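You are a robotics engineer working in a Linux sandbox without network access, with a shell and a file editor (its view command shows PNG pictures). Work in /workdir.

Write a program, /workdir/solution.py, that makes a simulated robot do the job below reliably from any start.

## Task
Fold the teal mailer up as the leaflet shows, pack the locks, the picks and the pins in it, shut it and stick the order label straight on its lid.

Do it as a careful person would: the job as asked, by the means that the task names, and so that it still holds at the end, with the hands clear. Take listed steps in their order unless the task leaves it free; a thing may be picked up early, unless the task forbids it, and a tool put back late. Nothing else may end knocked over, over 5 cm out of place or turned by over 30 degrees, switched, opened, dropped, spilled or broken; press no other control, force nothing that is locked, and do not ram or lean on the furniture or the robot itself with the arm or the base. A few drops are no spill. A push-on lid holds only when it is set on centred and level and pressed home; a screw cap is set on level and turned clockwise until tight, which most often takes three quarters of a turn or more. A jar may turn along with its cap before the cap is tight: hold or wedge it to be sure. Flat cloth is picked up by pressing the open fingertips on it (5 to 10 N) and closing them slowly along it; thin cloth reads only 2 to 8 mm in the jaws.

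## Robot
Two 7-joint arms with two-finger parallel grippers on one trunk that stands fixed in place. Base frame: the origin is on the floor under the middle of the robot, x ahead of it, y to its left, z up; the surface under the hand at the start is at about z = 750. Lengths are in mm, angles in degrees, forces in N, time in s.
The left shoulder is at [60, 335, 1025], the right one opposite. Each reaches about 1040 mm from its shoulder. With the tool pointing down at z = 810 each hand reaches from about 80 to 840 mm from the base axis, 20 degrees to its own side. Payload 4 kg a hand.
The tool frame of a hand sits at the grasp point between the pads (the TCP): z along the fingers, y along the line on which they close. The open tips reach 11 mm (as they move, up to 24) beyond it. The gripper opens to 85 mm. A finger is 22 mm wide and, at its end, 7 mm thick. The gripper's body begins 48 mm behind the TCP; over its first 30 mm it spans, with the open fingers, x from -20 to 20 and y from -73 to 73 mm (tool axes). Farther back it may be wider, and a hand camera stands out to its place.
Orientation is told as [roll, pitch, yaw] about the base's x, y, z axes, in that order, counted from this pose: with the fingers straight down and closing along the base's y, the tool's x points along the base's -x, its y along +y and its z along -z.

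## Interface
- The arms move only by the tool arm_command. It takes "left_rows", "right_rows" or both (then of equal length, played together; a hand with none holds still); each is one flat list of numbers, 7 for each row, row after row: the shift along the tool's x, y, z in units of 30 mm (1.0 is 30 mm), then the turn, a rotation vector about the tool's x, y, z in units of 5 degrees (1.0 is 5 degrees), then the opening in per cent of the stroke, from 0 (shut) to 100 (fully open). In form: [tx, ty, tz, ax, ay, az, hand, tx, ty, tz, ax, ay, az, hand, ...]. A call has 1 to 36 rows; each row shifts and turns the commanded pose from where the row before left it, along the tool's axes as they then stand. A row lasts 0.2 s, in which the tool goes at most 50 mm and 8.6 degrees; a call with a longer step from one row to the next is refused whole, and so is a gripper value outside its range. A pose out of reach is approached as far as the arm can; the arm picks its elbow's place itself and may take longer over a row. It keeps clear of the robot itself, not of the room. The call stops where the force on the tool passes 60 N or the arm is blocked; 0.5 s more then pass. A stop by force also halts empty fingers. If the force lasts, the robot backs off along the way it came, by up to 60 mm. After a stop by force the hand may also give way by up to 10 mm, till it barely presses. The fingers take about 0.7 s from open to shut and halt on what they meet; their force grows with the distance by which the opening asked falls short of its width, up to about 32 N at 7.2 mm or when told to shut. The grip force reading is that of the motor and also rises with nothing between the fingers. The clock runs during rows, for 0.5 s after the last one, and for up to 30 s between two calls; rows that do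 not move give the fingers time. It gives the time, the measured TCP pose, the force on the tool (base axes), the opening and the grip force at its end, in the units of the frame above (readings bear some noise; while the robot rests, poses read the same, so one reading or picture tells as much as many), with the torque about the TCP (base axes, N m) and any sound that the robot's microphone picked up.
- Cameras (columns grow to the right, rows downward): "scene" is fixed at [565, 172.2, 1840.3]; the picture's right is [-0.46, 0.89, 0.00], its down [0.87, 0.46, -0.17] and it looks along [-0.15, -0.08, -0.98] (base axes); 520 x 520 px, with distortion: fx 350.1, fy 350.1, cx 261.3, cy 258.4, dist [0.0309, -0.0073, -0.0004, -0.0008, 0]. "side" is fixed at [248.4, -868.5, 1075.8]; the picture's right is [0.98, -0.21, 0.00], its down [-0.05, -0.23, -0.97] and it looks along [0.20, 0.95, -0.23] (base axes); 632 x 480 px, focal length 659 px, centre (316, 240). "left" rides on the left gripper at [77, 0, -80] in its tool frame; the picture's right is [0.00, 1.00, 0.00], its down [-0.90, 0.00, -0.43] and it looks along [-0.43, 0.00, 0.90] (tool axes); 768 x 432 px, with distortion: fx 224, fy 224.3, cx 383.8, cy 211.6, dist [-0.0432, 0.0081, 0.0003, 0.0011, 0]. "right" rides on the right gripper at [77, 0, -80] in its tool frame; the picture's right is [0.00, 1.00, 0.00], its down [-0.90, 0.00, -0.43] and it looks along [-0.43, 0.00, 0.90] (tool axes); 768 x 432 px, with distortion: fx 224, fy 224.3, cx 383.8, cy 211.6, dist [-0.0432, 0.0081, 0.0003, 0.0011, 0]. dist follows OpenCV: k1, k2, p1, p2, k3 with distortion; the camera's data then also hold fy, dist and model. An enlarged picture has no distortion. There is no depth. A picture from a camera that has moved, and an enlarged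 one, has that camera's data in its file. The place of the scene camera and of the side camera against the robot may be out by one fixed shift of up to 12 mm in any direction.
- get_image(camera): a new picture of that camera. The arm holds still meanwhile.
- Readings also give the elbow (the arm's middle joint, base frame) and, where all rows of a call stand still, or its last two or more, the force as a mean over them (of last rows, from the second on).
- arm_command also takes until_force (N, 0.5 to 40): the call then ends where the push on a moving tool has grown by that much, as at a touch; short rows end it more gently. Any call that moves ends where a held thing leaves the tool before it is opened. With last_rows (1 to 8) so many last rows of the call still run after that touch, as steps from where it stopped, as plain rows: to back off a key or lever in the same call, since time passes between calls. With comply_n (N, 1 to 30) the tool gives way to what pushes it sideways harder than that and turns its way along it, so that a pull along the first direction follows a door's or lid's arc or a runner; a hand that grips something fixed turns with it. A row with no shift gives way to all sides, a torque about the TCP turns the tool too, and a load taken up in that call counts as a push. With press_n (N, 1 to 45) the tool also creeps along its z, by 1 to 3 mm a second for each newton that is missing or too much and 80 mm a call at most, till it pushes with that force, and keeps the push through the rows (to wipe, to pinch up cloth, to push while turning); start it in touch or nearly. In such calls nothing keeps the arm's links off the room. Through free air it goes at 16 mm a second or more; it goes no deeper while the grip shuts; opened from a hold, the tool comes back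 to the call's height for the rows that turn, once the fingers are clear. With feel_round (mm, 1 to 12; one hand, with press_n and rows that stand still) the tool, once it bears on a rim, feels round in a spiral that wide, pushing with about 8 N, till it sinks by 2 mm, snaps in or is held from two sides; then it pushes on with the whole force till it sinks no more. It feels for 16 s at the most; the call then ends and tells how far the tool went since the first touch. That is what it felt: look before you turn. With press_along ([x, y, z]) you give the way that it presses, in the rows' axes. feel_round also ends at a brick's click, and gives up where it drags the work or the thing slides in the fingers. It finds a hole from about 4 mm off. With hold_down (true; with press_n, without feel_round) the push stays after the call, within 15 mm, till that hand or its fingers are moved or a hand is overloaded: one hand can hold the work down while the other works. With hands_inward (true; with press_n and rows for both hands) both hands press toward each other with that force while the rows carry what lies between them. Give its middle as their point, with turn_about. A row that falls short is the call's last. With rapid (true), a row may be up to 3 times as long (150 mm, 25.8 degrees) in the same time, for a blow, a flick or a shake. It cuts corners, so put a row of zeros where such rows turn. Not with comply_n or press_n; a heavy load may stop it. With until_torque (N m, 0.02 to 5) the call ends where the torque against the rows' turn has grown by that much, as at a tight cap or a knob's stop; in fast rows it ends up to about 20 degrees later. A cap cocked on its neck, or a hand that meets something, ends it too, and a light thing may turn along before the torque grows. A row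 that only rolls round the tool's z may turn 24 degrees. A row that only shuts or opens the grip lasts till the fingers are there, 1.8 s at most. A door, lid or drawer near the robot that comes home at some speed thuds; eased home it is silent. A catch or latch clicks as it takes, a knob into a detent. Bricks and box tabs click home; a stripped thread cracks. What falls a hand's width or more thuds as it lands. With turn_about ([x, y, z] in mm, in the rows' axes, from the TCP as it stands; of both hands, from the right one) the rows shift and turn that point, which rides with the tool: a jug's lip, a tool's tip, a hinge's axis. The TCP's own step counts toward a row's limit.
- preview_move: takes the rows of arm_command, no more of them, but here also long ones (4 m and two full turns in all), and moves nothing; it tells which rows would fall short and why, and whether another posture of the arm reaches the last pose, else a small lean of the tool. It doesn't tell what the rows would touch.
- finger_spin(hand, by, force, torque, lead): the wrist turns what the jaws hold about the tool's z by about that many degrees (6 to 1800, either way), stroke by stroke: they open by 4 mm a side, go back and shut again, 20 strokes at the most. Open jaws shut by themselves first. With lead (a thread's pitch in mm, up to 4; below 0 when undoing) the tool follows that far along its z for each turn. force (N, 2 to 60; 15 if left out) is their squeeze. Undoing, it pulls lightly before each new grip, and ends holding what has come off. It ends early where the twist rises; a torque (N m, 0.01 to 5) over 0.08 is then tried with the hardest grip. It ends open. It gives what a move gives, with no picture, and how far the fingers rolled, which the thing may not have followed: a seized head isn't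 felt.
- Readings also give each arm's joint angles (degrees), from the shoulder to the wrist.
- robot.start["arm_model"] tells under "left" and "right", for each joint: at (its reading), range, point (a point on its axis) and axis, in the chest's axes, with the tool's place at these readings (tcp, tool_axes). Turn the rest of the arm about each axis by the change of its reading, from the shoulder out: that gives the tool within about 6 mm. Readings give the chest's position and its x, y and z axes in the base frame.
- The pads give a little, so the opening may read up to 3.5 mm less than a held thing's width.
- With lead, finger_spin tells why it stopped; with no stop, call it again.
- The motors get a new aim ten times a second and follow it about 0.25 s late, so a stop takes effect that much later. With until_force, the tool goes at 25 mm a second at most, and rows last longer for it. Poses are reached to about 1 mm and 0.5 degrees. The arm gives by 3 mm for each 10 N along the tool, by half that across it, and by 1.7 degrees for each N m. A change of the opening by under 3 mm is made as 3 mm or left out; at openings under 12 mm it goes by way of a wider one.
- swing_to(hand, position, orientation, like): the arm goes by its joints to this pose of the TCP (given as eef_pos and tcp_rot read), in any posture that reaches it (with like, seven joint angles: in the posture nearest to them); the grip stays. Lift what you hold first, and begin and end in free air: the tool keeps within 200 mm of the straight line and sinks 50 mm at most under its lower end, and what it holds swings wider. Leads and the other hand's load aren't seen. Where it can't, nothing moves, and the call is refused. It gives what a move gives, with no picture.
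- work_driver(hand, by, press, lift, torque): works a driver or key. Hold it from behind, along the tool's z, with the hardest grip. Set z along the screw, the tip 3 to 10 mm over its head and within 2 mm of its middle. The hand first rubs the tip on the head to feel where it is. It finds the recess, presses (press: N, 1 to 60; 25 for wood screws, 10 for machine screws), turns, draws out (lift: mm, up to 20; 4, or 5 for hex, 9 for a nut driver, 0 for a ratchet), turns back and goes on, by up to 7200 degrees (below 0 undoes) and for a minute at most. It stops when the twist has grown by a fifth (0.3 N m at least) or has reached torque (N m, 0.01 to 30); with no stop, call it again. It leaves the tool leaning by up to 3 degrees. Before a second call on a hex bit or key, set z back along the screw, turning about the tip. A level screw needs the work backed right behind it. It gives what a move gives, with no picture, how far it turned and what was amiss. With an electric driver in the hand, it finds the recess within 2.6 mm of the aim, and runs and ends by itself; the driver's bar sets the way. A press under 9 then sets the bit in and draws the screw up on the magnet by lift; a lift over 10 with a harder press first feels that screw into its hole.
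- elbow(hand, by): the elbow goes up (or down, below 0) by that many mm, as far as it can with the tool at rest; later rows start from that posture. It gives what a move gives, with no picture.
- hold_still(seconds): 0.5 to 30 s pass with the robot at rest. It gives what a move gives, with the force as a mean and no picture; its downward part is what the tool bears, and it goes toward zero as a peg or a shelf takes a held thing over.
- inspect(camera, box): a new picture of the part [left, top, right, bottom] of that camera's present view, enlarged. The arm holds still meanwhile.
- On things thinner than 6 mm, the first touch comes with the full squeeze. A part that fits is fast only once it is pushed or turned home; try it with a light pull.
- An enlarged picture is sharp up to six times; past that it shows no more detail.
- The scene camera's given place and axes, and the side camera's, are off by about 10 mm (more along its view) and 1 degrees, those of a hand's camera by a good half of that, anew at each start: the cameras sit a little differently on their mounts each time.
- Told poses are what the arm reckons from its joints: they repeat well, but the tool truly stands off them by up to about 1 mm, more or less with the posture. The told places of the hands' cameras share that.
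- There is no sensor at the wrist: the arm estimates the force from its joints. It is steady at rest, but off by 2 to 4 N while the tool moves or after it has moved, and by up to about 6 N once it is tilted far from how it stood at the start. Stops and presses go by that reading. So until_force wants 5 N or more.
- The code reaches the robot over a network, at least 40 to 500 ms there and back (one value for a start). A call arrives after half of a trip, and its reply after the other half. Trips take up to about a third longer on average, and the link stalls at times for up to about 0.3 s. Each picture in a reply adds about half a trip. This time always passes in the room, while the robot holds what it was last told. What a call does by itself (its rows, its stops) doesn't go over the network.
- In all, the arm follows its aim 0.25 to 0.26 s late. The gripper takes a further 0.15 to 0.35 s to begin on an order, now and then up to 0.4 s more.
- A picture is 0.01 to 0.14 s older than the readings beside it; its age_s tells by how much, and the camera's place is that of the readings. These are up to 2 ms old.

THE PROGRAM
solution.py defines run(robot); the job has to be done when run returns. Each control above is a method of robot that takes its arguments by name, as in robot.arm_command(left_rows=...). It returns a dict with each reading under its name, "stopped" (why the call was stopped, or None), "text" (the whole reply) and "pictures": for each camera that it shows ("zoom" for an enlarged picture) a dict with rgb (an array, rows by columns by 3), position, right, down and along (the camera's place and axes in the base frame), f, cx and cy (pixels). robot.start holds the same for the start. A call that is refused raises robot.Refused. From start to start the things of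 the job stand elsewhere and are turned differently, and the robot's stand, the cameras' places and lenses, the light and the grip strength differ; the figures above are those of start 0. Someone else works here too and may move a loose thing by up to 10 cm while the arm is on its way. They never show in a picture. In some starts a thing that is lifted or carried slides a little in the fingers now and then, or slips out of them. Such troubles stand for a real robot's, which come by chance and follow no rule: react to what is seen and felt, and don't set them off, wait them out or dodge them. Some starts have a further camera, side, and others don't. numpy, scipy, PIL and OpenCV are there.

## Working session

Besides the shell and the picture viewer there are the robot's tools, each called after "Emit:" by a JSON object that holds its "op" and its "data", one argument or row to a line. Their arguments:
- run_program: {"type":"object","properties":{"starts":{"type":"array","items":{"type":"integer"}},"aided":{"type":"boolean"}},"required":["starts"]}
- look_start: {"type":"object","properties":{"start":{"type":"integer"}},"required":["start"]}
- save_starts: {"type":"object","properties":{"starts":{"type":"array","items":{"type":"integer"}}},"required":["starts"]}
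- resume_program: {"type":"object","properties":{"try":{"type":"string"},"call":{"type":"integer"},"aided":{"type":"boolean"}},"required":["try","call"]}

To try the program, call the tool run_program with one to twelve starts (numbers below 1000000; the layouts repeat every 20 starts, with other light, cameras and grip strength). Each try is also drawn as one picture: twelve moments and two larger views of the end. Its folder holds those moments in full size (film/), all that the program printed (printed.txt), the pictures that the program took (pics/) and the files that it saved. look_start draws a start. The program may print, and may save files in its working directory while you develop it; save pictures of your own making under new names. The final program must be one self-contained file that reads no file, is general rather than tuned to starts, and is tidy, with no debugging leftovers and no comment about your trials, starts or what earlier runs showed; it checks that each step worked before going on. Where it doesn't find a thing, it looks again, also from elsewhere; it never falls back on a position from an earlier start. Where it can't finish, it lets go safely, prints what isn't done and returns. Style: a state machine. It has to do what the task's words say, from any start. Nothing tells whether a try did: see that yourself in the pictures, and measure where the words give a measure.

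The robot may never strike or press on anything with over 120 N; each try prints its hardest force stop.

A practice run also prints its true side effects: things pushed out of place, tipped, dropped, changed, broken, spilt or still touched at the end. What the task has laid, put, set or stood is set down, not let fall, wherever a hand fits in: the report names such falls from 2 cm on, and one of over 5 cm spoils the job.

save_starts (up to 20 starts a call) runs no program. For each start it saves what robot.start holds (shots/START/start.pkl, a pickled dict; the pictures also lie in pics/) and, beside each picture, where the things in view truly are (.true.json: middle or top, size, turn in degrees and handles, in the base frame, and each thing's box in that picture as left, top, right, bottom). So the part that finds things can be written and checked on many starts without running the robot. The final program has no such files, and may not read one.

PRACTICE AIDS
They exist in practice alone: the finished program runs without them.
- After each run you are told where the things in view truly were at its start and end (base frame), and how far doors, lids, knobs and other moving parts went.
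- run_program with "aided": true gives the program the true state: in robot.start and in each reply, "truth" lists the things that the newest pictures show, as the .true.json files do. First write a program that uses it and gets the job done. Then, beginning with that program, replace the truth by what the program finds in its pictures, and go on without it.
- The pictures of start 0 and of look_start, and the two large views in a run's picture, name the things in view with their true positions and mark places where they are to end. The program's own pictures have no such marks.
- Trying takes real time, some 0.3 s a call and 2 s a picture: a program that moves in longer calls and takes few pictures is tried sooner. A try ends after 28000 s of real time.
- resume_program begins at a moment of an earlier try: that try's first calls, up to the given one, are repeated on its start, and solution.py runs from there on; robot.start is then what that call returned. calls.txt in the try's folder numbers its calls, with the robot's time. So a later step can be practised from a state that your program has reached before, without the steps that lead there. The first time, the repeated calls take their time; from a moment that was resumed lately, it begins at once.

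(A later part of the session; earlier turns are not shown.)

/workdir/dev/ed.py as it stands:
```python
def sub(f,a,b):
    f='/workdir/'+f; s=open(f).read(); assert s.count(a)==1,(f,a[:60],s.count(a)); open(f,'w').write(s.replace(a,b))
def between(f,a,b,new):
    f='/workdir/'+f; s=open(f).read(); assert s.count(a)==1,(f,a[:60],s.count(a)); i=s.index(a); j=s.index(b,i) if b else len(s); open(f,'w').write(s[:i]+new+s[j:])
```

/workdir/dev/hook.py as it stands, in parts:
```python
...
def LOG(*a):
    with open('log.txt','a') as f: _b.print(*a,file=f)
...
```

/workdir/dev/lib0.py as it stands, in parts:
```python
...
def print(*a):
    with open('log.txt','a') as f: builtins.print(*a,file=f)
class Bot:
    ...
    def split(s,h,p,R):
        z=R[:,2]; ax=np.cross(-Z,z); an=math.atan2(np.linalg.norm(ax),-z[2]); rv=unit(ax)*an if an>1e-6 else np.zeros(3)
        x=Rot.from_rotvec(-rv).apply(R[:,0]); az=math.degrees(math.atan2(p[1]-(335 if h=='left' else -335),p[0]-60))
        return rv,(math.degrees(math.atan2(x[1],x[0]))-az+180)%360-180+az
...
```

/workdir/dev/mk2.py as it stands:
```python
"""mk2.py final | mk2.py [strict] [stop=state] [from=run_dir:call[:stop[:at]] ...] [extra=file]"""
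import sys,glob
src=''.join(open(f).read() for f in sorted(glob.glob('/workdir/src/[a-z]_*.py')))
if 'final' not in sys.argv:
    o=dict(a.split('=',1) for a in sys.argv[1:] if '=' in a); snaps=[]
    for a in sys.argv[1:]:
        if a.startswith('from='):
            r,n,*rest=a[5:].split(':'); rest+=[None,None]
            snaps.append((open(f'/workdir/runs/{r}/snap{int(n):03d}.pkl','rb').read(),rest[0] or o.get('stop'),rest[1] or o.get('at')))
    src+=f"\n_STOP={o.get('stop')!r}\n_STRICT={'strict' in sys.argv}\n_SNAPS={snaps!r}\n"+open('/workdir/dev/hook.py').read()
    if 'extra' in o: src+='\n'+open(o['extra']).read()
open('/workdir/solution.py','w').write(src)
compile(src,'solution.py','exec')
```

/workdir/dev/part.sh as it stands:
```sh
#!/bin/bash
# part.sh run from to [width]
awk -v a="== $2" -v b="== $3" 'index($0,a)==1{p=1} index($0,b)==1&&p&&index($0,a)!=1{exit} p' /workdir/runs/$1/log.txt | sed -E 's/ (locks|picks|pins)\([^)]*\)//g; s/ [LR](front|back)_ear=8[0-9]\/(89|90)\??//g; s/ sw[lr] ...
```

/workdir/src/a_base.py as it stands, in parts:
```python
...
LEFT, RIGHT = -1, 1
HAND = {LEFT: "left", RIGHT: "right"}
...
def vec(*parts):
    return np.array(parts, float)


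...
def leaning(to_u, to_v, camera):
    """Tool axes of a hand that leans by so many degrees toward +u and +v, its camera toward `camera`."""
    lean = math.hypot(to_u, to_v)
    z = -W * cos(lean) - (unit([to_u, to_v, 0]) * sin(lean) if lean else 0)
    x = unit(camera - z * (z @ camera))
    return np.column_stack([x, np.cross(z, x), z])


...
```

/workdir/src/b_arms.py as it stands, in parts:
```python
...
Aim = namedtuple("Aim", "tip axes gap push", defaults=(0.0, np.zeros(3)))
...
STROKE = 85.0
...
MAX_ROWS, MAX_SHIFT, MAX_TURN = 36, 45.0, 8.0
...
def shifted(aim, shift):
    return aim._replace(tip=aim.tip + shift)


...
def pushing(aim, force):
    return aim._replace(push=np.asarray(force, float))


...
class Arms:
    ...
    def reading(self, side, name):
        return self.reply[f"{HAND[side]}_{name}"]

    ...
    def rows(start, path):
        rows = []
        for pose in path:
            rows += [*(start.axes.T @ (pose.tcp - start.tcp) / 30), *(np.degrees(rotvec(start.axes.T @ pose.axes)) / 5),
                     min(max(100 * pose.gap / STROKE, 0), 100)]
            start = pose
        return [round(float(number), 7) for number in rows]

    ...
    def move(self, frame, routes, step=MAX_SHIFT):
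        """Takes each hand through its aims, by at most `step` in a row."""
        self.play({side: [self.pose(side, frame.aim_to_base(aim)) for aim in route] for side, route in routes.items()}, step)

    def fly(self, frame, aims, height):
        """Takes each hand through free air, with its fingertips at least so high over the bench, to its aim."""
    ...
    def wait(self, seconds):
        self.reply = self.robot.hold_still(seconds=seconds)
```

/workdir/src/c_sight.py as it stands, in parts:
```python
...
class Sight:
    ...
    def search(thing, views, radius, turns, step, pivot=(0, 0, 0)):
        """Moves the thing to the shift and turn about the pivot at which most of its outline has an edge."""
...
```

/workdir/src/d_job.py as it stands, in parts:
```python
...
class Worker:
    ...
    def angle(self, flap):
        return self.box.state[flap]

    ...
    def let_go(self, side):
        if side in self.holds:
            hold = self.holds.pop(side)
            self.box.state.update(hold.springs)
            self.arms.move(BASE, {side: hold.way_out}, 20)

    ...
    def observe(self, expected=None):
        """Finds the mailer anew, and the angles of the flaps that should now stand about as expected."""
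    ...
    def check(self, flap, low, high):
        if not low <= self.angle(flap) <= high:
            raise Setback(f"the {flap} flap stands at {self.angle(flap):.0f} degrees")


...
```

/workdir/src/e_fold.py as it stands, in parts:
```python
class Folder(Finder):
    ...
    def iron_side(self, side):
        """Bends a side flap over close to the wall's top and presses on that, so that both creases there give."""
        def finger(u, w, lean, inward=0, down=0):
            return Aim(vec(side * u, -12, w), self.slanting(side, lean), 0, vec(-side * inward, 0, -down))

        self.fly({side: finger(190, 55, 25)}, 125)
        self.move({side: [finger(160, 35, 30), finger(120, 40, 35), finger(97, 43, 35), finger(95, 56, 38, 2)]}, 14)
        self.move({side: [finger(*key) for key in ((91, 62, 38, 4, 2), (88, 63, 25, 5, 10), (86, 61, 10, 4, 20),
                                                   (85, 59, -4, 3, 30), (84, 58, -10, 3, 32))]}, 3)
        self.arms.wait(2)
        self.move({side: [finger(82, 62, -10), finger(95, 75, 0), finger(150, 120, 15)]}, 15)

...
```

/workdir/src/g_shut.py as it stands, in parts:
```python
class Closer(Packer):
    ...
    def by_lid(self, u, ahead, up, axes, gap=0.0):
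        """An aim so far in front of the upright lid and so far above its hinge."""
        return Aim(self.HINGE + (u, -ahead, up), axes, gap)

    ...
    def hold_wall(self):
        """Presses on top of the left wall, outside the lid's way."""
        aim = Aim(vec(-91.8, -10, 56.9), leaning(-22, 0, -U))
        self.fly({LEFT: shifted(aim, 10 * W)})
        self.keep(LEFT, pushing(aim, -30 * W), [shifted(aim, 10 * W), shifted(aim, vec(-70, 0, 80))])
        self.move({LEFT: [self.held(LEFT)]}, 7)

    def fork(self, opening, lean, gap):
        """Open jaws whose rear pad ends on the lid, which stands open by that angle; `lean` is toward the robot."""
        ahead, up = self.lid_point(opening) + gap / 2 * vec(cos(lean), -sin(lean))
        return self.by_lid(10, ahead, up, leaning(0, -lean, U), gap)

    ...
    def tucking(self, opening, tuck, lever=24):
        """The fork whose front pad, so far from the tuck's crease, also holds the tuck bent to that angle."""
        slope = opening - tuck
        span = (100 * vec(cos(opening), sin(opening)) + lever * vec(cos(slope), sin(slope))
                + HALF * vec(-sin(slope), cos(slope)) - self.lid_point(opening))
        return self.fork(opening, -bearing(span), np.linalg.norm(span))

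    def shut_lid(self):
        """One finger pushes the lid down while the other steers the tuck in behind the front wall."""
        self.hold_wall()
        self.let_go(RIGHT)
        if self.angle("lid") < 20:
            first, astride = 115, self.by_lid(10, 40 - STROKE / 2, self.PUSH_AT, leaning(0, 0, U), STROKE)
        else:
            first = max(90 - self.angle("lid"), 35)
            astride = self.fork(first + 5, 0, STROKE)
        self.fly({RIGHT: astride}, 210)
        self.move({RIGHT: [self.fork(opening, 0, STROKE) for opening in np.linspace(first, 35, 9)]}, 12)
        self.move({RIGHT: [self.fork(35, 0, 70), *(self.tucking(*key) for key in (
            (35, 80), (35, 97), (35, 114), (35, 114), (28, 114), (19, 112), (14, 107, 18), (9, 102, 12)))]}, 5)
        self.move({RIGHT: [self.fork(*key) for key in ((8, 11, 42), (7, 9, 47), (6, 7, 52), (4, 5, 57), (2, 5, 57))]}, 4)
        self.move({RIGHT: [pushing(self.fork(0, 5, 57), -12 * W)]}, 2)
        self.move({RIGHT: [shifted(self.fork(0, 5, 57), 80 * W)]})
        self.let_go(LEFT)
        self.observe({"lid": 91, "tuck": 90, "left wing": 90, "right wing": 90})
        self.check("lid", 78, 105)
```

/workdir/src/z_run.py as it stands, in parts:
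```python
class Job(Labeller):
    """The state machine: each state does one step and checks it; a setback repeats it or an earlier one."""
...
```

```bash
cd /workdir && cat > dev/x_lid.py <<'E'
def _shut(self):
    self.hold_wall()
    self.let_go(RIGHT)
    first, astride = 115, self.by_lid(10, 40 - STROKE / 2, self.PUSH_AT, leaning(0, 0, U), STROKE)
    self.fly({RIGHT: astride}, 210)
    self.move({RIGHT: [self.fork(opening, 0, STROKE) for opening in np.linspace(first, 35, 9)]}, 12)
    self.move({RIGHT: [self.fork(35, 0, 70), *(self.tucking(*key) for key in (
        (35, 80), (35, 97), (35, 114), (35, 114), (28, 114), (19, 112), (14, 107, 18), (9, 102, 12)))]}, 5)
    self.move({RIGHT: [self.fork(*key) for key in ((8, 11, 42), (7, 9, 47), (6, 7, 52), (4, 5, 57), (2, 5, 57))]}, 4)
    home=self.fork(0, 5, 57)
    def trial(tag,force,wait,at=home):
        LOG('trial',tag)
        self.move({RIGHT: [pushing(at, -force * W)]}, 2)
        LOG('  truth',self.robot.truth['lid']['now'],self.robot.truth['tuck flap']['now'],self.arms.reading(RIGHT,'wrist_force'))
        if wait: self.arms.wait(wait)
        self.move({RIGHT: [shifted(at, 9 * W)]}, 3); self.arms.wait(2)
        LOG('  truth',self.robot.truth['lid']['now'],self.robot.truth['tuck flap']['now'])
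        return self.robot.truth['lid']['now']>88.5
    trial('12',12,0) or trial('12 wait',12,6) or trial('20',20,0) or trial('30',30,0) or trial('30 wait',30,8) or trial('40',40,2)
    self.move({RIGHT: [shifted(home, 80 * W)]},5)
    self.let_go(LEFT)
    self.observe({"lid": 91, "tuck": 90, "left wing": 90, "right wing": 90})
    self.check("lid", 78, 105)
Job.shut_lid=_shut
E
python3 dev/mk2.py strict "from=071_start13:164:make room" "from=071_start18:260:fetch the label" "from=071_start2:295:fetch the label" extra=dev/x_lid.py
```

```text
(no output)
```

Emit:
{"op": "resume_program", "data": {
  "try": "071_start13",
  "call": 164,
  "aided": true
}}

```text
start 13: the program ran to its end; ended at 470 s after 25 calls; force stops 0; side effects: none; picture: runs/074_start13/film.png
truly, at the start (base frame, mm): teal mailer middle [528.0, 44.0, 751.0], turned -114.0 degrees; locks middle [555.0, 316.0, 767.0], turned 171.0 degrees; teal mailer inside top [532.0, 42.0, 753.0], turned -114.0 degrees; picks middle [585.0, 453.0, 767.0], turned 173.0 degrees; pins middle [570.0, 384.0, 767.0], turned 164.0 degrees; order label middle [540.0, -350.0, 825.0], turned -90.0 degrees; teal mailer right outer wall middle [480.0, -62.0, 751.0], turned to -0.0 degrees (shut 90.0, open 0.0); teal mailer right front ear middle [413.0, -22.0, 751.0], turned to -0.0 degrees (shut 90.0, open 0.0); teal mailer right wall top middle [468.0, -90.0, 751.0], turned to -0.0 degrees (shut 90.0, open 0.0); teal mailer right inner wall middle [455.0, -118.0, 751.0], turned to -0.0 degrees (shut 90.0, open 0.0); teal mailer right back ear middle [555.0, -86.0, 751.0], turned to 0.0 degrees (shut 90.0, open 0.0); teal mailer front wall middle [456.0, 76.0, 751.0], turned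 to 0.0 degrees (shut 90.0, open 0.0); teal mailer back wall middle [600.0, 11.0, 751.0], turned to -0.0 degrees (shut 90.0, open 0.0); teal mailer right lid wing middle [631.0, -109.0, 751.0], turned to 0.0 degrees (shut 90.0, open 0.0); teal mailer left front ear middle [501.0, 173.0, 751.0], turned to -0.0 degrees (shut 90.0, open 0.0); teal mailer lid middle [671.0, -20.0, 751.0], turned to -0.0 degrees (shut 90.0, open 0.0)
truly, at the end (base frame, mm): teal mailer middle [471.0, -22.0, 751.0], turned -94.0 degrees; locks middle [555.0, 316.0, 767.0], turned 171.0 degrees; teal mailer inside top [475.0, -22.0, 753.0], turned -94.0 degrees; picks middle [585.0, 453.0, 767.0], turned 173.0 degrees; pins middle [570.0, 384.0, 767.0], turned 164.0 degrees; order label middle [540.0, -350.0, 825.0], turned -90.0 degrees; teal mailer left inner wall middle [478.0, 90.0, 810.0], turned to 70.2 degrees (shut 90.0, open 0.0); teal mailer left wall top middle [479.0, 109.0, 790.0], turned to 29.6 degrees (shut 90.0, open 0.0); teal mailer right wall top middle [466.0, -107.0, 806.0], turned to 92.8 degrees (shut 90.0, open 0.0); teal mailer right lid wing middle [542.0, -124.0, 851.0], turned to -1.2 degrees (shut 90.0, open 0.0); teal mailer left lid wing middle [554.0, 70.0, 851.0], turned to -0.2 degrees (shut 90.0, open 0.0); teal mailer left front ear middle [447.0, 67.0, 778.0], turned to 83.7 degrees (shut 90.0, open 0.0); teal mailer right outer wall middle [466.0, -111.0, 779.0], turned to 89.5 degrees (shut 90.0, open 0.0); teal mailer left outer wall middle [478.0, 87.0, 769.0], turned to 39.7 degrees (shut 90.0, open 0.0); teal mailer right front ear middle [437.0, -105.0, 778.0], turned to 89.4 degrees (shut 90.0, open 0.0); teal mailer right inner wall middle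 [466.0, -103.0, 779.0], turned to 86.4 degrees (shut 90.0, open 0.0)
truly, parts that move: teal mailer right outer wall turns from 90 (shut) to 0 (open) degrees: -0 at the start, -0 to 90.4 on the way, 89.5 at the end; teal mailer right front ear turns from 90 (shut) to 0 (open) degrees: -0 at the start, -59 to 148.5 on the way, 89.4 at the end; teal mailer right wall top turns from 90 (shut) to 0 (open) degrees: -0 at the start, -3.2 to 97.5 on the way, 92.8 at the end; teal mailer right inner wall turns from 90 (shut) to 0 (open) degrees: -0 at the start, -0 to 105.8 on the way, 86.4 at the end; teal mailer right back ear turns from 90 (shut) to 0 (open) degrees: 0 at the start, 0 to 152.5 on the way, 89.4 at the end; teal mailer front wall turns from 90 (shut) to 0 (open) degrees: 0 at the start, -0.1 to 155 on the way, 88.7 at the end; teal mailer back wall turns from 90 (shut) to 0 (open) degrees: -0 at the start, -0 to 134.1 on the way, 88.1 at the end; teal mailer right lid wing turns from 90 (shut) to 0 (open) degrees: 0 at the start, -3.8 to 0 on the way, -1.2 at the end
```

Emit:
{"op": "resume_program", "data": {
  "try": "071_start2",
  "call": 295,
  "aided": true
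}}

```text
start 2: the program ran to its end; ended at 836 s after 16 calls; force stops 0; side effects: none; picture: runs/075_start2/film.png
truly, at the start (base frame, mm): teal mailer middle [320.0, -35.0, 751.0], turned -117.0 degrees; locks middle [351.0, 356.0, 767.0], turned -7.0 degrees; teal mailer inside top [324.0, -37.0, 753.0], turned -117.0 degrees; picks middle [325.0, 219.0, 767.0], turned -5.0 degrees; pins middle [338.0, 287.0, 767.0], turned -14.0 degrees; order label middle [341.0, -412.0, 825.0], turned -90.0 degrees; label cassette middle [570.0, 270.0, 774.0], turned -90.0 degrees; pencil middle [590.0, 197.0, 753.0], turned -90.0 degrees; pencil middle [590.0, 173.0, 753.0], turned -90.0 degrees; goods board middle [338.0, 287.0, 754.0], turned -10.0 degrees; pencil middle [590.0, 149.0, 753.0], turned -90.0 degrees; teal mailer left inner wall middle [399.0, 123.0, 751.0], turned to -0.0 degrees (shut 90.0, open 0.0); pencil middle [590.0, 125.0, 753.0], turned -90.0 degrees; teal mailer left wall top middle [386.0, 96.0, 751.0], turned to -0.0 degrees (shut 90.0, open 0.0); parcel middle [542.0, 470.0, 785.0], turned -90.0 degrees; teal mailer right lid wing middle [418.0, -192.0, 751.0], turned to 0.0 degrees (shut 90.0, open 0.0)
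truly, at the end (base frame, mm): teal mailer middle [386.0, -38.0, 751.0], turned -95.0 degrees; locks middle [390.0, 12.0, 761.0], turned 175.0 degrees; teal mailer inside top [390.0, -38.0, 753.0], turned -95.0 degrees; picks middle [376.0, -77.0, 761.0], turned 175.0 degrees; pins middle [385.0, -33.0, 761.0], turned 175.0 degrees; order label middle [341.0, -412.0, 825.0], turned -90.0 degrees; teal mailer right wall top middle [379.0, -123.0, 806.0], turned to 92.4 degrees (shut 90.0, open 0.0); teal mailer left wall top middle [393.0, 47.0, 806.0], turned to 93.5 degrees (shut 90.0, open 0.0); teal mailer left front ear middle [364.0, 49.0, 778.0], turned to 89.4 degrees (shut 90.0, open 0.0); teal mailer right outer wall middle [379.0, -126.0, 779.0], turned to 89.5 degrees (shut 90.0, open 0.0); teal mailer right front ear middle [350.0, -120.0, 778.0], turned to 89.4 degrees (shut 90.0, open 0.0); teal mailer left outer wall middle [393.0, 50.0, 779.0], turned to 89.5 degrees (shut 90.0, open 0.0); teal mailer right inner wall middle [380.0, -119.0, 780.0], turned to 86.8 degrees (shut 90.0, open 0.0); teal mailer right lid wing middle [381.0, -110.0, 785.0], turned to 103.3 degrees (shut 90.0, open 0.0); teal mailer left lid wing middle [393.0, 38.0, 785.0], turned to 91.2 degrees (shut 90.0, open 0.0); teal mailer left inner wall middle [393.0, 43.0, 779.0], turned to 85.7 degrees (shut 90.0, open 0.0)
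truly, parts that move: teal mailer left inner wall turns from 90 (shut) to 0 (open) degrees: -0 at the start, -0 to 110 on the way, 85.7 at the end; teal mailer left wall top turns from 90 (shut) to 0 (open) degrees: -0 at the start, -3 to 98 on the way, 93.5 at the end; teal mailer right lid wing turns from 90 (shut) to 0 (open) degrees: 0 at the start, -9.5 to 172 on the way, 103.3 at the end; teal mailer lid turns from 90 (shut) to 0 (open) degrees: -0 at the start, -77.1 to 95.9 on the way, 91.1 at the end; teal mailer right back ear turns from 90 (shut) to 0 (open) degrees: 0 at the start, -1.2 to 145.7 on the way, 89.4 at the end; teal mailer back wall turns from 90 (shut) to 0 (open) degrees: -0 at the start, -0 to 138.7 on the way, 91.2 at the end; teal mailer tuck flap turns from 90 (shut) to 0 (open) degrees: -0 at the start, -0 to 140.7 on the way, 88.5 at the end; teal mailer left back ear turns from 90 (shut) to 0 (open) degrees: 0 at the start, -6.3 to 150.4 on the way, 89.8 at the end
```

```bash
cd /workdir; for r in $(ls -d runs/07[45]*); do echo "--- $r"; dev/part.sh $(basename $r) "" zzz 160; done
```

```text
--- runs/074_start13
== roll the left side #164 t=414 try 0 real=930
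#165 pinch r[85 -11 85] | 
#166 pinch r[85 -12 88] | 
#167 pinch r[85 -11 28] | 
#168 pinch r[85 -12 28] F(1 2 6) op9.6 | back=88
#169 observe l[-161 -50 150] | 
  SEEN mailer 0.77 0.4s err(-2.0,-2.8;-0.7) Ltop=20/1? Linner=14/30 Rinner=93/86
#171 iron_side l[-189 -12 54] | 
#172 iron_side l[-93 -12 55] F(-5 0 -4) | Lback_ear=90 Lfront_ear=90 Louter=90 Rback_ear=90 box(-1,-3,5;-1) tilt3
#173 iron_side l[-94 -13 54] F(-21 -1 28) | Lback_ear=113 Lfront_ear=112 Ltop=31 Rinner=87 box(5,-3,1;0)
#175 iron_side l[-149 -12 120] | Ltop=15 box(-1,-3,2;-1)
#176 roll_side l[-194 -12 110] | 
#177 roll_side l[-184 -11 60] | Louter=51
#178 roll_side l[-82 -12 14] op18.9/11N | Lback_ear=90 Lfront_ear=90 Linner=131 Louter=90 Ltop=35
#179 lock_side l[-85 -12 13] op12.9/16N | Linner=127 Ltop=47
#180 lock_side l[-87 -12 3] F(-3 1 11) op9.3/5N | Linner=119 Ltop=60
#181 lock_side l[-85 -12 3] | Linner=114 Ltop=46
#182 lock_side l[-84 -11 64] | Lback_ear=87 Lfront_ear=84 Linner=86 Louter=39 Ltop=33 box(-3,-4,2;-1)
#183 lock_side l[-85 -13 57] F(-1 -3 32) | Linner=92 Louter=36
#184 lock_side l[-85 -12 88] | Linner=70 Ltop=30 !stopped in row 2 (left hand): the held thing left the tool; the commanded pose is now the measured one
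#185 lock_side l[-85 -12 91] r[82 -16 27] F(-1 -0 6) op9.6 | 
#186 let_go r[83 -14 88] | 
#187 observe l[-162 -49 151] r[167 -29 150] | Louter=40
  SEEN mailer 0.63 1.1s err(-0.6,-1.2;-0.0) Louter=33/40 Ltop=87/30 Linner=89/70 Rinner=92/86
SETBACK the left wall did not lock
time 469.3 real=1067
--- runs/075_start2
== shut the lid #295 t=783 try 0 real=1628
#296 hold_wall l[-92 -10 66] | 
#297 hold_wall l[-92 -13 55] F(-0 -0 27) | 
#298 let_go r[214 71 142] | lid=-16
#299 _shut r[10 55 122] | Rwing=104
#301 _shut r[10 -43 97] | lid=48
#302 _shut r[10 -30 66] | lid=76 tuck_flap=109
#303 _shut r[10 -41 59] op57.7/0N | lid=84 tuck_flap=96
trial 12
#304 trial r[12 -42 51] op58.0/1N | lid=91 tuck_flap=88
  truth 91.4 88.2 [-0.9, 2.4, 3.0]
#305 trial r[10 -41 66] op57.7/0N | 
  truth 91.2 88.3
#307 _shut r[10 -42 137] op57.7/0N | 
#308 let_go l[-161 -11 135] | 
#309 observe l[-162 -51 148] r[168 -30 150] | 
  SEEN mailer 0.68 1.2s err(1.6,-0.9;-0.6) lid=81/91? Linner=90/86 Rwing=91/103 Rinner=92/87
== fetch the label #311 t=834 try 0 real=1753
time 834.0 real=1753
```

```bash
cd /workdir && python3 - <<'E'
exec(open('/workdir/dev/ed.py').read())
between('src/e_fold.py','''        self.move({side: [finger(160, 35, 30)''','''        self.arms.wait(2)
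        self.move({side: [finger(82''','''        if self.angle(HAND[side] + " inner") < 45:
            raising, bending = ((150, 48), (115, 62), (97, 68)), ((90, 69, 20, 3, 3), (86, 66, 10, 3, 6))
        else:  # the flap is bent over already, and has to be caught lower down
            raising, bending = ((150, 32), (115, 46), (97, 56)), ((94, 63, 25), (90, 63, 20, 3, 3), (86, 62, 10, 3, 7))
        self.move({side: [finger(u, w, 25) for u, w in raising]}, 14)
        self.move({side: [finger(*key) for key in (*bending, (85, 61, 0, 2, 13), (85, 60, -6, 2, 22), (84, 58, -10, 2, 32))]}, 3)
''')
sub('src/g_shut.py','''        self.move({RIGHT: [shifted(self.fork(0, 5, 57), 80 * W)]})
''','''        self.arms.wait(1 + 3 * self.attempt)
        self.move({RIGHT: [shifted(self.fork(0, 5, 57), 9 * W)]}, 2)
        self.move({RIGHT: [shifted(self.fork(0, 5, 57), 80 * W)]}, 20)
''')
E
cat > dev/x_iron.py <<'E'
_good=Job.iron_side
def _bad(self,side):
    if self.attempt: return _good(self,side)
    def finger(u, w, lean, inward=0, down=0):
        return Aim(vec(side * u, -12, w), leaning(side * lean, 0, V), 0, vec(-side * inward, 0, -down))
    self.fly({side: finger(190, 55, 25)}, 125)
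    self.move({side: [finger(150, 48, 25), finger(115, 62, 25), finger(96, 68, 25)]}, 14)
    self.move({side: [finger(*key) for key in ((85, 69, 20, 4, 3), (80, 66, 10, 4, 6), (79, 62, 0, 3, 12),(79, 60, -6, 3, 22), (79, 58, -12, 3, 32))]}, 3)
    self.arms.wait(2)
    self.move({side: [finger(79, 62, -12), finger(95, 75, 0), finger(150, 120, 15)]}, 15)
Job.iron_side=_bad
E
python3 dev/mk2.py strict "from=071_start13:164:make room"
```

```text
(no output)
```

Emit:
{"op": "resume_program", "data": {
  "try": "071_start13",
  "call": 164,
  "aided": true
}}

```text
start 13: the program ran to its end; ended at 470 s after 25 calls; force stops 0; side effects: none; picture: runs/076_start13/film.png
truly, at the start (base frame, mm): teal mailer middle [528.0, 44.0, 751.0], turned -114.0 degrees; locks middle [555.0, 316.0, 767.0], turned 171.0 degrees; teal mailer inside top [532.0, 42.0, 753.0], turned -114.0 degrees; picks middle [585.0, 453.0, 767.0], turned 173.0 degrees; pins middle [570.0, 384.0, 767.0], turned 164.0 degrees; order label middle [540.0, -350.0, 825.0], turned -90.0 degrees; teal mailer right outer wall middle [480.0, -62.0, 751.0], turned to -0.0 degrees (shut 90.0, open 0.0); teal mailer right front ear middle [413.0, -22.0, 751.0], turned to -0.0 degrees (shut 90.0, open 0.0); teal mailer right wall top middle [468.0, -90.0, 751.0], turned to -0.0 degrees (shut 90.0, open 0.0); teal mailer right inner wall middle [455.0, -118.0, 751.0], turned to -0.0 degrees (shut 90.0, open 0.0); teal mailer right back ear middle [555.0, -86.0, 751.0], turned to 0.0 degrees (shut 90.0, open 0.0); teal mailer front wall middle [456.0, 76.0, 751.0], turned to 0.0 degrees (shut 90.0, open 0.0); teal mailer back wall middle [600.0, 11.0, 751.0], turned to -0.0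 degrees (shut 90.0, open 0.0); teal mailer right lid wing middle [631.0, -109.0, 751.0], turned to 0.0 degrees (shut 90.0, open 0.0); teal mailer left front ear middle [501.0, 173.0, 751.0], turned to -0.0 degrees (shut 90.0, open 0.0); teal mailer lid middle [671.0, -20.0, 751.0], turned to -0.0 degrees (shut 90.0, open 0.0)
truly, at the end (base frame, mm): teal mailer middle [471.0, -22.0, 751.0], turned -94.0 degrees; locks middle [555.0, 316.0, 767.0], turned 171.0 degrees; teal mailer inside top [475.0, -23.0, 753.0], turned -94.0 degrees; picks middle [585.0, 453.0, 767.0], turned 173.0 degrees; pins middle [570.0, 384.0, 767.0], turned 164.0 degrees; order label middle [540.0, -350.0, 825.0], turned -90.0 degrees; teal mailer left inner wall middle [478.0, 90.0, 810.0], turned to 71.1 degrees (shut 90.0, open 0.0); teal mailer left wall top middle [479.0, 109.0, 790.0], turned to 28.4 degrees (shut 90.0, open 0.0); teal mailer right wall top middle [466.0, -108.0, 806.0], turned to 93.4 degrees (shut 90.0, open 0.0); teal mailer right lid wing middle [541.0, -124.0, 851.0], turned to -1.2 degrees (shut 90.0, open 0.0); teal mailer left lid wing middle [553.0, 70.0, 852.0], turned to -0.2 degrees (shut 90.0, open 0.0); teal mailer left front ear middle [447.0, 67.0, 778.0], turned to 83.8 degrees (shut 90.0, open 0.0); teal mailer right outer wall middle [466.0, -111.0, 779.0], turned to 89.5 degrees (shut 90.0, open 0.0); teal mailer right front ear middle [436.0, -106.0, 778.0], turned to 89.4 degrees (shut 90.0, open 0.0); teal mailer left outer wall middle [478.0, 87.0, 769.0], turned to 39.8 degrees (shut 90.0, open 0.0); teal mailer right inner wall middle [466.0, -104.0, 779.0], turned to 85.9 degrees (shut 90.0, open 0.0)
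truly, parts that move: teal mailer right outer wall turns from 90 (shut) to 0 (open) degrees: -0 at the start, -0 to 89.9 on the way, 89.5 at the end; teal mailer right front ear turns from 90 (shut) to 0 (open) degrees: -0 at the start, -0 to 89.5 on the way, 89.4 at the end; teal mailer right wall top turns from 90 (shut) to 0 (open) degrees: -0 at the start, -0 to 95 on the way, 93.4 at the end; teal mailer right inner wall turns from 90 (shut) to 0 (open) degrees: -0 at the start, -0 to 86 on the way, 85.9 at the end; teal mailer right back ear turns from 90 (shut) to 0 (open) degrees: 0 at the start, 0 to 89.5 on the way, 89.4 at the end; teal mailer front wall turns from 90 (shut) to 0 (open) degrees: 0 at the start, 0 to 88.8 on the way, 88.8 at the end; teal mailer back wall turns from 90 (shut) to 0 (open) degrees: -0 at the start, -0 to 88.2 on the way, 88.2 at the end; teal mailer right lid wing turns from 90 (shut) to 0 (open) degrees: 0 at the start, -1.2 to 0 on the way, -1.2 at the end
```

```bash
cd /workdir; dev/part.sh 076_start13 "" zzz 160;  python3 dev/mk2.py "from=071_start13:164:make room" extra=dev/x_iron.py
```

```text
== roll the left side #164 t=414 try 0 real=0
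#165 pinch r[85 -11 85] | 
#166 pinch r[85 -12 88] | 
#167 pinch r[85 -12 28] | 
#168 pinch r[85 -12 27] F(1 0 5) op9.6 | back=88
#169 observe l[-161 -50 150] | 
  SEEN mailer 0.78 0.5s err(-1.7,-1.8;-0.7) Ltop=20/1? Linner=13/30 Rinner=93/86
#171 iron_side l[-188 -12 55] | 
#172 iron_side l[-96 -12 68] | Lfront_ear=89 Linner=33 Louter=87
#173 iron_side l[-79 -13 55] F(-0 -1 27) | Linner=100 Louter=76 Ltop=24 box(-1,-3,1;-1)
#174 iron_side wait | Linner=102 Louter=73 Ltop=18
#175 iron_side l[-148 -11 120] | Linner=57 Ltop=11
#176 roll_side l[-194 -12 111] | 
#177 roll_side l[-183 -11 60] | Louter=47
#178 roll_side l[-82 -12 13] op19.2/12N | Lback_ear=90 Linner=132 Louter=91 Ltop=34
#179 lock_side l[-85 -11 14] op12.3/11N | Linner=125 Ltop=50
#180 lock_side l[-86 -12 3] F(-3 -0 13) op9.3/7N | Linner=120 Ltop=60
#181 lock_side l[-84 -11 3] | Linner=115 Ltop=45
#182 lock_side l[-84 -11 64] | Lback_ear=87 Lfront_ear=84 Linner=87 Louter=39 Ltop=32
#183 lock_side l[-84 -13 57] F(-3 -3 34) | Linner=93 Louter=36
#184 lock_side l[-84 -11 89] | Linner=71 Ltop=28 !stopped in row 2 (left hand): the held thing left the tool; the commanded pose is now the measured one
#185 lock_side l[-85 -12 90] r[83 -14 26] F(0 2 7) op9.6 | 
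#186 let_go r[83 -14 89] | 
#187 observe l[-163 -49 150] r[167 -30 150] | Louter=40
  SEEN mailer 0.62 1.1s err(-1.0,-1.5;-0.0) Louter=35/40 Ltop=90/28 Linner=90/71 Rinner=92/86
SETBACK the left wall did not lock
time 468.9 real=135
```

Emit:
{"op": "resume_program", "data": {
  "try": "071_start13",
  "call": 164,
  "aided": true
}}

```text
start 13: the program ran to its end; ended at 543 s after 55 calls; force stops 0; side effects: none; picture: runs/077_start13/film.png
truly, at the start (base frame, mm): teal mailer middle [528.0, 44.0, 751.0], turned -114.0 degrees; locks middle [555.0, 316.0, 767.0], turned 171.0 degrees; teal mailer inside top [532.0, 42.0, 753.0], turned -114.0 degrees; picks middle [585.0, 453.0, 767.0], turned 173.0 degrees; pins middle [570.0, 384.0, 767.0], turned 164.0 degrees; order label middle [540.0, -350.0, 825.0], turned -90.0 degrees; teal mailer right outer wall middle [480.0, -62.0, 751.0], turned to -0.0 degrees (shut 90.0, open 0.0); teal mailer right front ear middle [413.0, -22.0, 751.0], turned to -0.0 degrees (shut 90.0, open 0.0); teal mailer right wall top middle [468.0, -90.0, 751.0], turned to -0.0 degrees (shut 90.0, open 0.0); teal mailer right inner wall middle [455.0, -118.0, 751.0], turned to -0.0 degrees (shut 90.0, open 0.0); teal mailer right back ear middle [555.0, -86.0, 751.0], turned to 0.0 degrees (shut 90.0, open 0.0); teal mailer front wall middle [456.0, 76.0, 751.0], turned to 0.0 degrees (shut 90.0, open 0.0); teal mailer back wall middle [600.0, 11.0, 751.0], turned to -0.0 degrees (shut 90.0, open 0.0); teal mailer right lid wing middle [631.0, -109.0, 751.0], turned to 0.0 degrees (shut 90.0, open 0.0); teal mailer left front ear middle [501.0, 173.0, 751.0], turned to -0.0 degrees (shut 90.0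, open 0.0); teal mailer lid middle [671.0, -20.0, 751.0], turned to -0.0 degrees (shut 90.0, open 0.0)
truly, at the end (base frame, mm): teal mailer middle [471.0, -22.0, 751.0], turned -94.0 degrees; locks middle [555.0, 316.0, 767.0], turned 171.0 degrees; teal mailer inside top [475.0, -22.0, 753.0], turned -94.0 degrees; picks middle [585.0, 453.0, 767.0], turned 173.0 degrees; pins middle [570.0, 384.0, 767.0], turned 164.0 degrees; order label middle [540.0, -350.0, 825.0], turned -90.0 degrees; teal mailer right wall top middle [465.0, -107.0, 806.0], turned to 92.6 degrees (shut 90.0, open 0.0); teal mailer right lid wing middle [540.0, -124.0, 851.0], turned to -1.2 degrees (shut 90.0, open 0.0); teal mailer left wall top middle [477.0, 63.0, 806.0], turned to 94.3 degrees (shut 90.0, open 0.0); teal mailer left lid wing middle [553.0, 69.0, 851.0], turned to -0.2 degrees (shut 90.0, open 0.0); teal mailer left front ear middle [448.0, 65.0, 778.0], turned to 89.4 degrees (shut 90.0, open 0.0); teal mailer right outer wall middle [465.0, -110.0, 779.0], turned to 89.5 degrees (shut 90.0, open 0.0); teal mailer right front ear middle [436.0, -105.0, 778.0], turned to 89.4 degrees (shut 90.0, open 0.0); teal mailer left outer wall middle [477.0, 66.0, 779.0], turned to 89.5 degrees (shut 90.0, open 0.0); teal mailer right inner wall middle [465.0, -103.0, 780.0], turned to 86.7 degrees (shut 90.0, open 0.0); teal mailer left inner wall middle [477.0, 59.0, 779.0], turned to 84.9 degrees (shut 90.0, open 0.0)
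truly, parts that move: teal mailer right outer wall turns from 90 (shut) to 0 (open) degrees: -0 at the start, -0 to 90.3 on the way, 89.5 at the end; teal mailer right front ear turns from 90 (shut) to 0 (open) degrees: -0 at the start, -0 to 89.8 on the way, 89.4 at the end; teal mailer right wall top turns from 90 (shut) to 0 (open) degrees: -0 at the start, -0 to 95 on the way, 92.6 at the end; teal mailer right inner wall turns from 90 (shut) to 0 (open) degrees: -0 at the start, -0 to 87.2 on the way, 86.7 at the end; teal mailer right back ear turns from 90 (shut) to 0 (open) degrees: 0 at the start, 0 to 89.8 on the way, 89.5 at the end; teal mailer front wall turns from 90 (shut) to 0 (open) degrees: 0 at the start, 0 to 89.1 on the way, 89.1 at the end; teal mailer back wall turns from 90 (shut) to 0 (open) degrees: -0 at the start, -0 to 88.5 on the way, 88.5 at the end; teal mailer right lid wing turns from 90 (shut) to 0 (open) degrees: 0 at the start, -1.2 to 0 on the way, -1.2 at the end
Setback in 'roll the left side': the left wall did not lock
```

```bash
cd /workdir; dev/part.sh 077_start13 "" zzz 160 | grep -v "pinch\|observe\|free_h"
```

```text
== roll the left side #164 t=414 try 0 real=1
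  SEEN mailer 0.76 0.5s err(-1.7,-2.7;-0.7) Ltop=20/1? Linner=13/30 Rinner=93/86
#170 _bad l[-188 -12 54] | 
#171 _bad l[-94 -12 68] | Lfront_ear=89 Linner=35 Louter=87
#172 _bad l[-73 -16 46] F(5 2 9) | Linner=101 Ltop=47
#174 _bad l[-150 -13 119] | Linner=56 Ltop=25
#176 roll_side l[-195 -12 109] | 
#178 roll_side l[-184 -12 60] | Louter=48
#179 roll_side l[-82 -12 15] op15.6/2N | Lback_ear=90 Linner=124 Louter=90 Ltop=46 box(0,-3,2;-1)
#180 lock_side l[-85 -12 16] op10.8/10N | Ltop=54
#181 lock_side l[-86 -13 3] F(-4 1 9) op9.6/5N | Linner=119 Ltop=60
#182 lock_side l[-83 -11 5] | Linner=112 Ltop=48
#183 lock_side l[-85 -12 67] | Lback_ear=87 Lfront_ear=86 Linner=78 Louter=52 Ltop=33 box(-3,-3,2;-1)
#184 lock_side l[-86 -13 57] F(-3 -2 32) | Linner=87 Ltop=36
#185 lock_side l[-85 -12 90] | Linner=70 Ltop=31
#186 let_go r[82 -14 86] | 
  SEEN mailer 0.63 1.2s err(-0.5,-1.2;-0.0) Ltop=91/31 Linner=90/70 Rinner=93/86
SETBACK the left wall did not lock
  SEEN mailer 0.75 1.3s err(-0.1,-1.3;0.1) Rtop=97/93
== roll the left side #195 t=483 try 1 real=175
  SEEN mailer 0.75 0.5s err(-1.7,-3.1;-0.0) Louter=45/50? Ltop=36/31 Linner=74/70 Rtop=98/93
#201 iron_side l[-189 -12 53] | 
#202 iron_side l[-96 -12 56] | Lfront_ear=89 Louter=89
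#203 iron_side l[-77 -14 50] F(5 2 17) | Ltop=81
#205 iron_side l[-151 -12 118] | Ltop=45
#206 roll_side l[-197 -12 108] | 
#207 roll_side l[-195 -11 112] | 
#208 roll_side l[-185 -12 61] | Louter=52
#209 roll_side l[-84 -11 15] | Linner=108 Louter=90 Ltop=63 box(-1,-4,2;0)
#210 lock_side l[-86 -10 15] op9.3/6N | Lback_ear=90 Linner=115
#211 lock_side l[-86 -12 3] F(-1 1 10) op9.3/6N | Linner=109 Ltop=71
#212 lock_side l[-85 -11 4] | 
#213 lock_side l[-86 -10 65] | 
#214 lock_side l[-85 -12 57] F(1 -1 31) | Linner=86 Ltop=95 !heard: click
#215 lock_side l[-86 -11 90] | 
#216 let_go r[83 -15 86] | Rtop=93
  SEEN mailer 0.72 1.1s err(0.1,-1.4;0.7) Ltop=90/94 Linner=90/85 Rtop=98/93
== make room #219 t=542 try 0 real=327
time 542.1 real=327
```

```bash
cd /workdir && python3 - <<'E'
import glob,re
for f in sorted(glob.glob('runs/0[67]*/log.txt')):
    st={}; rows=[]; cur=None
    for l in open(f):
        if not l.startswith('#'): 
            if 'SETBACK' in l and 'lock' in l: rows.append('   FAIL')
            continue
        head,_,tail=l.partition('|')
        m=re.search(r' (iron_side|roll_side|lock_side) ([lr])\[(-?\d+) (-?\d+) (-?\d+)\]( F\([^)]*\))?',head)
        for k,v in re.findall(r'([LR](?:outer|top|inner))=(-?\d+)',tail): st[k]=v
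        if m:
            s=m[2].upper(); t=f"{st.get(s+'outer','?')}/{st.get(s+'top','0')}/{st.get(s+'inner','0')}"; u,w=abs(int(m[3])),int(m[5])
            if m[1]=='iron_side' and 180<u<200 and w<70: rows.append(f"{f.split('/')[1]} {s} {t}")
            elif rows and m[1]=='iron_side' and u<180: rows[-1]+=f" | {u},{w}{m[6] or ''} {t}" if u<100 else f" | rest {t}"
            elif rows and m[1]=='roll_side' and u<100: rows[-1]+=f" | rolled {t}"
    for r in rows: print(r)
E
```

```text
   FAIL | rolled 90/46/120
   FAIL | rolled 90/47/123
   FAIL
062_start16 R ?/0/0
063_start16 R ?/0/0 | 90,62 F(-2 5 1) 89/0/0 | 85,60 F(6 4 8) 89/15/0 | 84,58 F(8 3 11) 89/17/0 | 83,57 F(13 1 14) 89/17/0 | 83,56 F(16 1 18) 89/17/30 | 82,56 F(15 1 25) 89/29/33 | 82,56 F(13 -2 33) 89/42/33 | 82,56 F(10 -3 38) 89/54/33 | 83,57 F(7 -5 43) 89/66/33 | rest 52/32/28 | rolled 89/72/101
   FAIL
065_start16 R ?/0/0 | 94,67 84/0/32 | 82,67 90/12/43 | 77,65 F(3 -1 7) 90/19/60 | 75,61 F(-2 0 11) 90/41/64 | 76,54 F(-2 1 14) 83/72/53 | 73,49 F(-7 1 18) 87/78/67 | rest 50/45/30 | rolled 90/48/32 | rolled 90/79/88
065_start16 L ?/0/0 | 95,67 82/29/8 | 83,67 F(-5 2 1) 90/35/8 | 78,64 90/53/15 | 76,59 F(-1 1 8) 90/78/15 | 77,55 F(-2 1 18) 88/98/15 | 76,54 F(0 2 31) 88/98/26 | rest 88/58/9 | rolled 85/73/9 | rolled 89/88/76
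   FAIL
066_start16 R ?/0/0 | 94,67 85/0/32 | 77,53 F(-2 -1 23) 88/97/44 | rest 50/55/28 | rolled 89/88/76
066_start16 L ?/0/0 | 96,67 82/29/9 | 79,55 F(-1 3 27) 89/98/15 | rest 89/55/7 | rolled 89/91/72
   FAIL
067_start16 R ?/0/0 | 94,67 84/0/32 | 77,53 F(-2 -1 24) 88/97/41 | rest 50/55/28 | rolled 89/77/93
067_start16 L ?/0/0 | 95,68 82/29/9 | 79,55 F(-2 2 27) 89/98/15 | rest 89/56/7 | rolled 89/79/90
070_start15 R 42/1/30 | 95,66 85/1/34 | 80,54 F(-0 1 32) 89/98/42 | rest 50/56/32 | rolled 89/75/97
070_start15 L 41/6/22 | 97,67 83/9/28 | 80,55 F(-1 2 28) 89/98/28 | rest 89/56/25 | rolled 89/75/96
070_start15 L 89/79/100 | 96,68 89/79/100 | 80,55 F(-1 2 26) 89/95/84 | rest 89/95/84 | rolled 89/95/84
070_start4 R 41/7/19 | 97,67 83/10/25 | 80,56 F(-0 -0 28) 89/88/36 | rest 49/50/22 | rolled 89/73/100
070_start4 L 42/1/27 | 93,66 86/1/32 | 77,54 F(-1 4 28) 89/98/37 | rest 89/55/30 | rolled 89/79/90
070_start9 R 42/5/26 | 96,68 84/5/30 | 79,53 F(-1 3 20) 88/98/41 | rest 49/54/26 | rolled 89/78/91
070_start9 L 42/0/28 | 95,66 87/0/34 | 78,52 F(0 2 21) 87/99/48 | rest 87/55/32 | rolled 89/79/90
071_start13 R 42/1/29 | 95,67 85/1/34 | 78,55 F(-1 0 31) 89/94/42 | rest 50/54/31 | rolled 89/77/93
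071_start13 L 43/1/30 | 95,68 86/1/35 | 77,52 F(1 2 20) 82/47/83 | rest 82/26/46 | rolled 90/54/118
   FAIL
071_start13 L 39/31/68 | 94,69 54/31/68 | 78,57 F(-3 -2 30) 54/28/93 | rest 57/31/68 | rolled 90/50/120
   FAIL
071_start13 L 52/34/71 | 95,68 52/34/71 | 78,57 F(-5 -2 29) 55/28/93 | rest 55/32/71 | rolled 90/49/122
   FAIL
071_start13 L 51/34/72 | 94,69 51/34/72 | 78,57 F(-3 -0 30) 55/28/93 | rest 55/32/72 | rolled 90/49/121
   FAIL
071_start17 R 42/7/19 | 96,67 84/10/25 | 79,55 F(1 -3 31) 88/92/35 | rest 50/53/22 | rolled 89/77/93
071_start17 L 42/1/28 | 96,67 84/1/34 | 79,54 F(1 1 23) 88/98/34 | rest 88/56/31 | rolled 89/79/90
   FAIL
071_start18 R 41/29/-0 | 96,69 80/37/2 | 81,55 F(1 -1 23) 88/99/10 | rest 88/55/2 | rolled 89/81/86
071_start18 L 42/2/26 | 95,67 84/2/32 | 79,55 F(-2 -1 30) 84/73/51 | rest 84/40/30 | rolled 89/75/96
071_start2 R 42/9/18 | 96,66 85/9/24 | 80,54 F(1 -1 25) 89/98/32 | rest 89/56/21 | rolled 89/79/89
071_start2 L 41/0/28 | 96,68 84/0/37 | 78,54 F(6 2 18) 88/95/42 | rest 88/55/33 | rolled 88/70/110
   FAIL
074_start13 L ?/0/0 | 93,55 F(-5 0 -4) 90/0/0 | 94,54 F(-21 -1 28) 90/31/0 | rest 90/15/0 | rolled 90/35/131
   FAIL
076_start13 L ?/0/0 | 96,68 87/0/33 | 79,55 F(-0 -1 27) 76/24/100 | rest 73/11/57 | rolled 91/34/132
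   FAIL
   FAIL
077_start13 L 52/31/70 | 96,56 89/31/70 | 77,50 F(5 2 17) 89/81/70 | rest 89/45/70 | rolled 90/63/108
```

```bash
cd /workdir && python3 - <<'E'
exec(open('/workdir/dev/ed.py').read())
between('src/e_fold.py','''            raising, bending = ((150, 48)''','''        self.arms.wait(2)
        self.move({side: [finger(82''','''            raising, bending = ((150, 48), (115, 62), (97, 68)), ((90, 69, 22, 3, 3), (86, 66, 22, 4, 7))
        else:  # the flap is bent over already, and has to be caught lower down
            raising, bending = ((150, 32), (115, 46), (97, 56)), ((94, 63, 25), (88, 63, 22, 3, 5))
        self.move({side: [finger(u, w, 25) for u, w in raising]}, 14)
        self.move({side: [finger(*key) for key in (*bending, (85, 62, 20, 5, 15), (85, 60, 14, 5, 24), (85, 59, 2, 3, 30),
                                                   (85, 58, -10, 1, 32))]}, 3)
''')
E
cat > dev/x_steps.py <<'E'
_mv=Job.move
def _move(self,routes,step=MAX_SHIFT):
    if step==3 and _sys._getframe(1).f_code.co_name=='iron_side':
        for side,route in routes.items():
            for aim in route: _mv(self,{side:[aim]},step)
    else: _mv(self,routes,step)
Job.move=_move
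E
python3 dev/mk2.py strict "from=071_start13:164:make room" extra=dev/x_steps.py
```

```text
(no output)
```

Emit:
{"op": "resume_program", "data": {
  "try": "071_start13",
  "call": 164,
  "aided": true
}}

```text
start 13: the program ran to its end; ended at 471 s after 28 calls; force stops 0; side effects: none; picture: runs/078_start13/film.png
truly, at the start (base frame, mm): teal mailer middle [528.0, 44.0, 751.0], turned -114.0 degrees; locks middle [555.0, 316.0, 767.0], turned 171.0 degrees; teal mailer inside top [532.0, 42.0, 753.0], turned -114.0 degrees; picks middle [585.0, 453.0, 767.0], turned 173.0 degrees; pins middle [570.0, 384.0, 767.0], turned 164.0 degrees; order label middle [540.0, -350.0, 825.0], turned -90.0 degrees; teal mailer right outer wall middle [480.0, -62.0, 751.0], turned to -0.0 degrees (shut 90.0, open 0.0); teal mailer right front ear middle [413.0, -22.0, 751.0], turned to -0.0 degrees (shut 90.0, open 0.0); teal mailer right wall top middle [468.0, -90.0, 751.0], turned to -0.0 degrees (shut 90.0, open 0.0); teal mailer right inner wall middle [455.0, -118.0, 751.0], turned to -0.0 degrees (shut 90.0, open 0.0); teal mailer right back ear middle [555.0, -86.0, 751.0], turned to 0.0 degrees (shut 90.0, open 0.0); teal mailer front wall middle [456.0, 76.0, 751.0], turned to 0.0 degrees (shut 90.0, open 0.0); teal mailer back wall middle [600.0, 11.0, 751.0], turned to -0.0 degrees (shut 90.0, open 0.0); teal mailer right lid wing middle [631.0, -109.0, 751.0], turned to 0.0 degrees (shut 90.0, open 0.0); teal mailer left front ear middle [501.0, 173.0, 751.0], turned to -0.0 degrees (shut 90.0, open 0.0); teal mailer lid middle [671.0, -20.0, 751.0], turned to -0.0 degrees (shut 90.0, open 0.0)
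truly, at the end (base frame, mm): teal mailer middle [471.0, -22.0, 751.0], turned -94.0 degrees; locks middle [555.0, 316.0, 767.0], turned 171.0 degrees; teal mailer inside top [475.0, -22.0, 753.0], turned -94.0 degrees; picks middle [585.0, 453.0, 767.0], turned 173.0 degrees; pins middle [570.0, 384.0, 767.0], turned 164.0 degrees; order label middle [540.0, -350.0, 825.0], turned -90.0 degrees; teal mailer right wall top middle [466.0, -107.0, 806.0], turned to 93.2 degrees (shut 90.0, open 0.0); teal mailer left wall top middle [477.0, 63.0, 806.0], turned to 93.6 degrees (shut 90.0, open 0.0); teal mailer right lid wing middle [541.0, -124.0, 851.0], turned to -1.2 degrees (shut 90.0, open 0.0); teal mailer left lid wing middle [552.0, 70.0, 851.0], turned to -0.2 degrees (shut 90.0, open 0.0); teal mailer left front ear middle [447.0, 65.0, 778.0], turned to 89.4 degrees (shut 90.0, open 0.0); teal mailer right outer wall middle [466.0, -110.0, 779.0], turned to 89.5 degrees (shut 90.0, open 0.0); teal mailer right front ear middle [436.0, -105.0, 778.0], turned to 89.4 degrees (shut 90.0, open 0.0); teal mailer left outer wall middle [477.0, 66.0, 779.0], turned to 89.5 degrees (shut 90.0, open 0.0); teal mailer right inner wall middle [466.0, -103.0, 779.0], turned to 86.0 degrees (shut 90.0, open 0.0); teal mailer left inner wall middle [476.0, 59.0, 779.0], turned to 85.7 degrees (shut 90.0, open 0.0)
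truly, parts that move: teal mailer right outer wall turns from 90 (shut) to 0 (open) degrees: -0 at the start, -0 to 90 on the way, 89.5 at the end; teal mailer right front ear turns from 90 (shut) to 0 (open) degrees: -0 at the start, -0 to 89.5 on the way, 89.4 at the end; teal mailer right wall top turns from 90 (shut) to 0 (open) degrees: -0 at the start, -0 to 95 on the way, 93.2 at the end; teal mailer right inner wall turns from 90 (shut) to 0 (open) degrees: -0 at the start, -0 to 86.1 on the way, 86 at the end; teal mailer right back ear turns from 90 (shut) to 0 (open) degrees: 0 at the start, 0 to 89.5 on the way, 89.5 at the end; teal mailer front wall turns from 90 (shut) to 0 (open) degrees: 0 at the start, 0 to 88.7 on the way, 88.7 at the end; teal mailer back wall turns from 90 (shut) to 0 (open) degrees: -0 at the start, -0 to 88.1 on the way, 88.1 at the end; teal mailer right lid wing turns from 90 (shut) to 0 (open) degrees: 0 at the start, -1.2 to 0 on the way, -1.2 at the end
```

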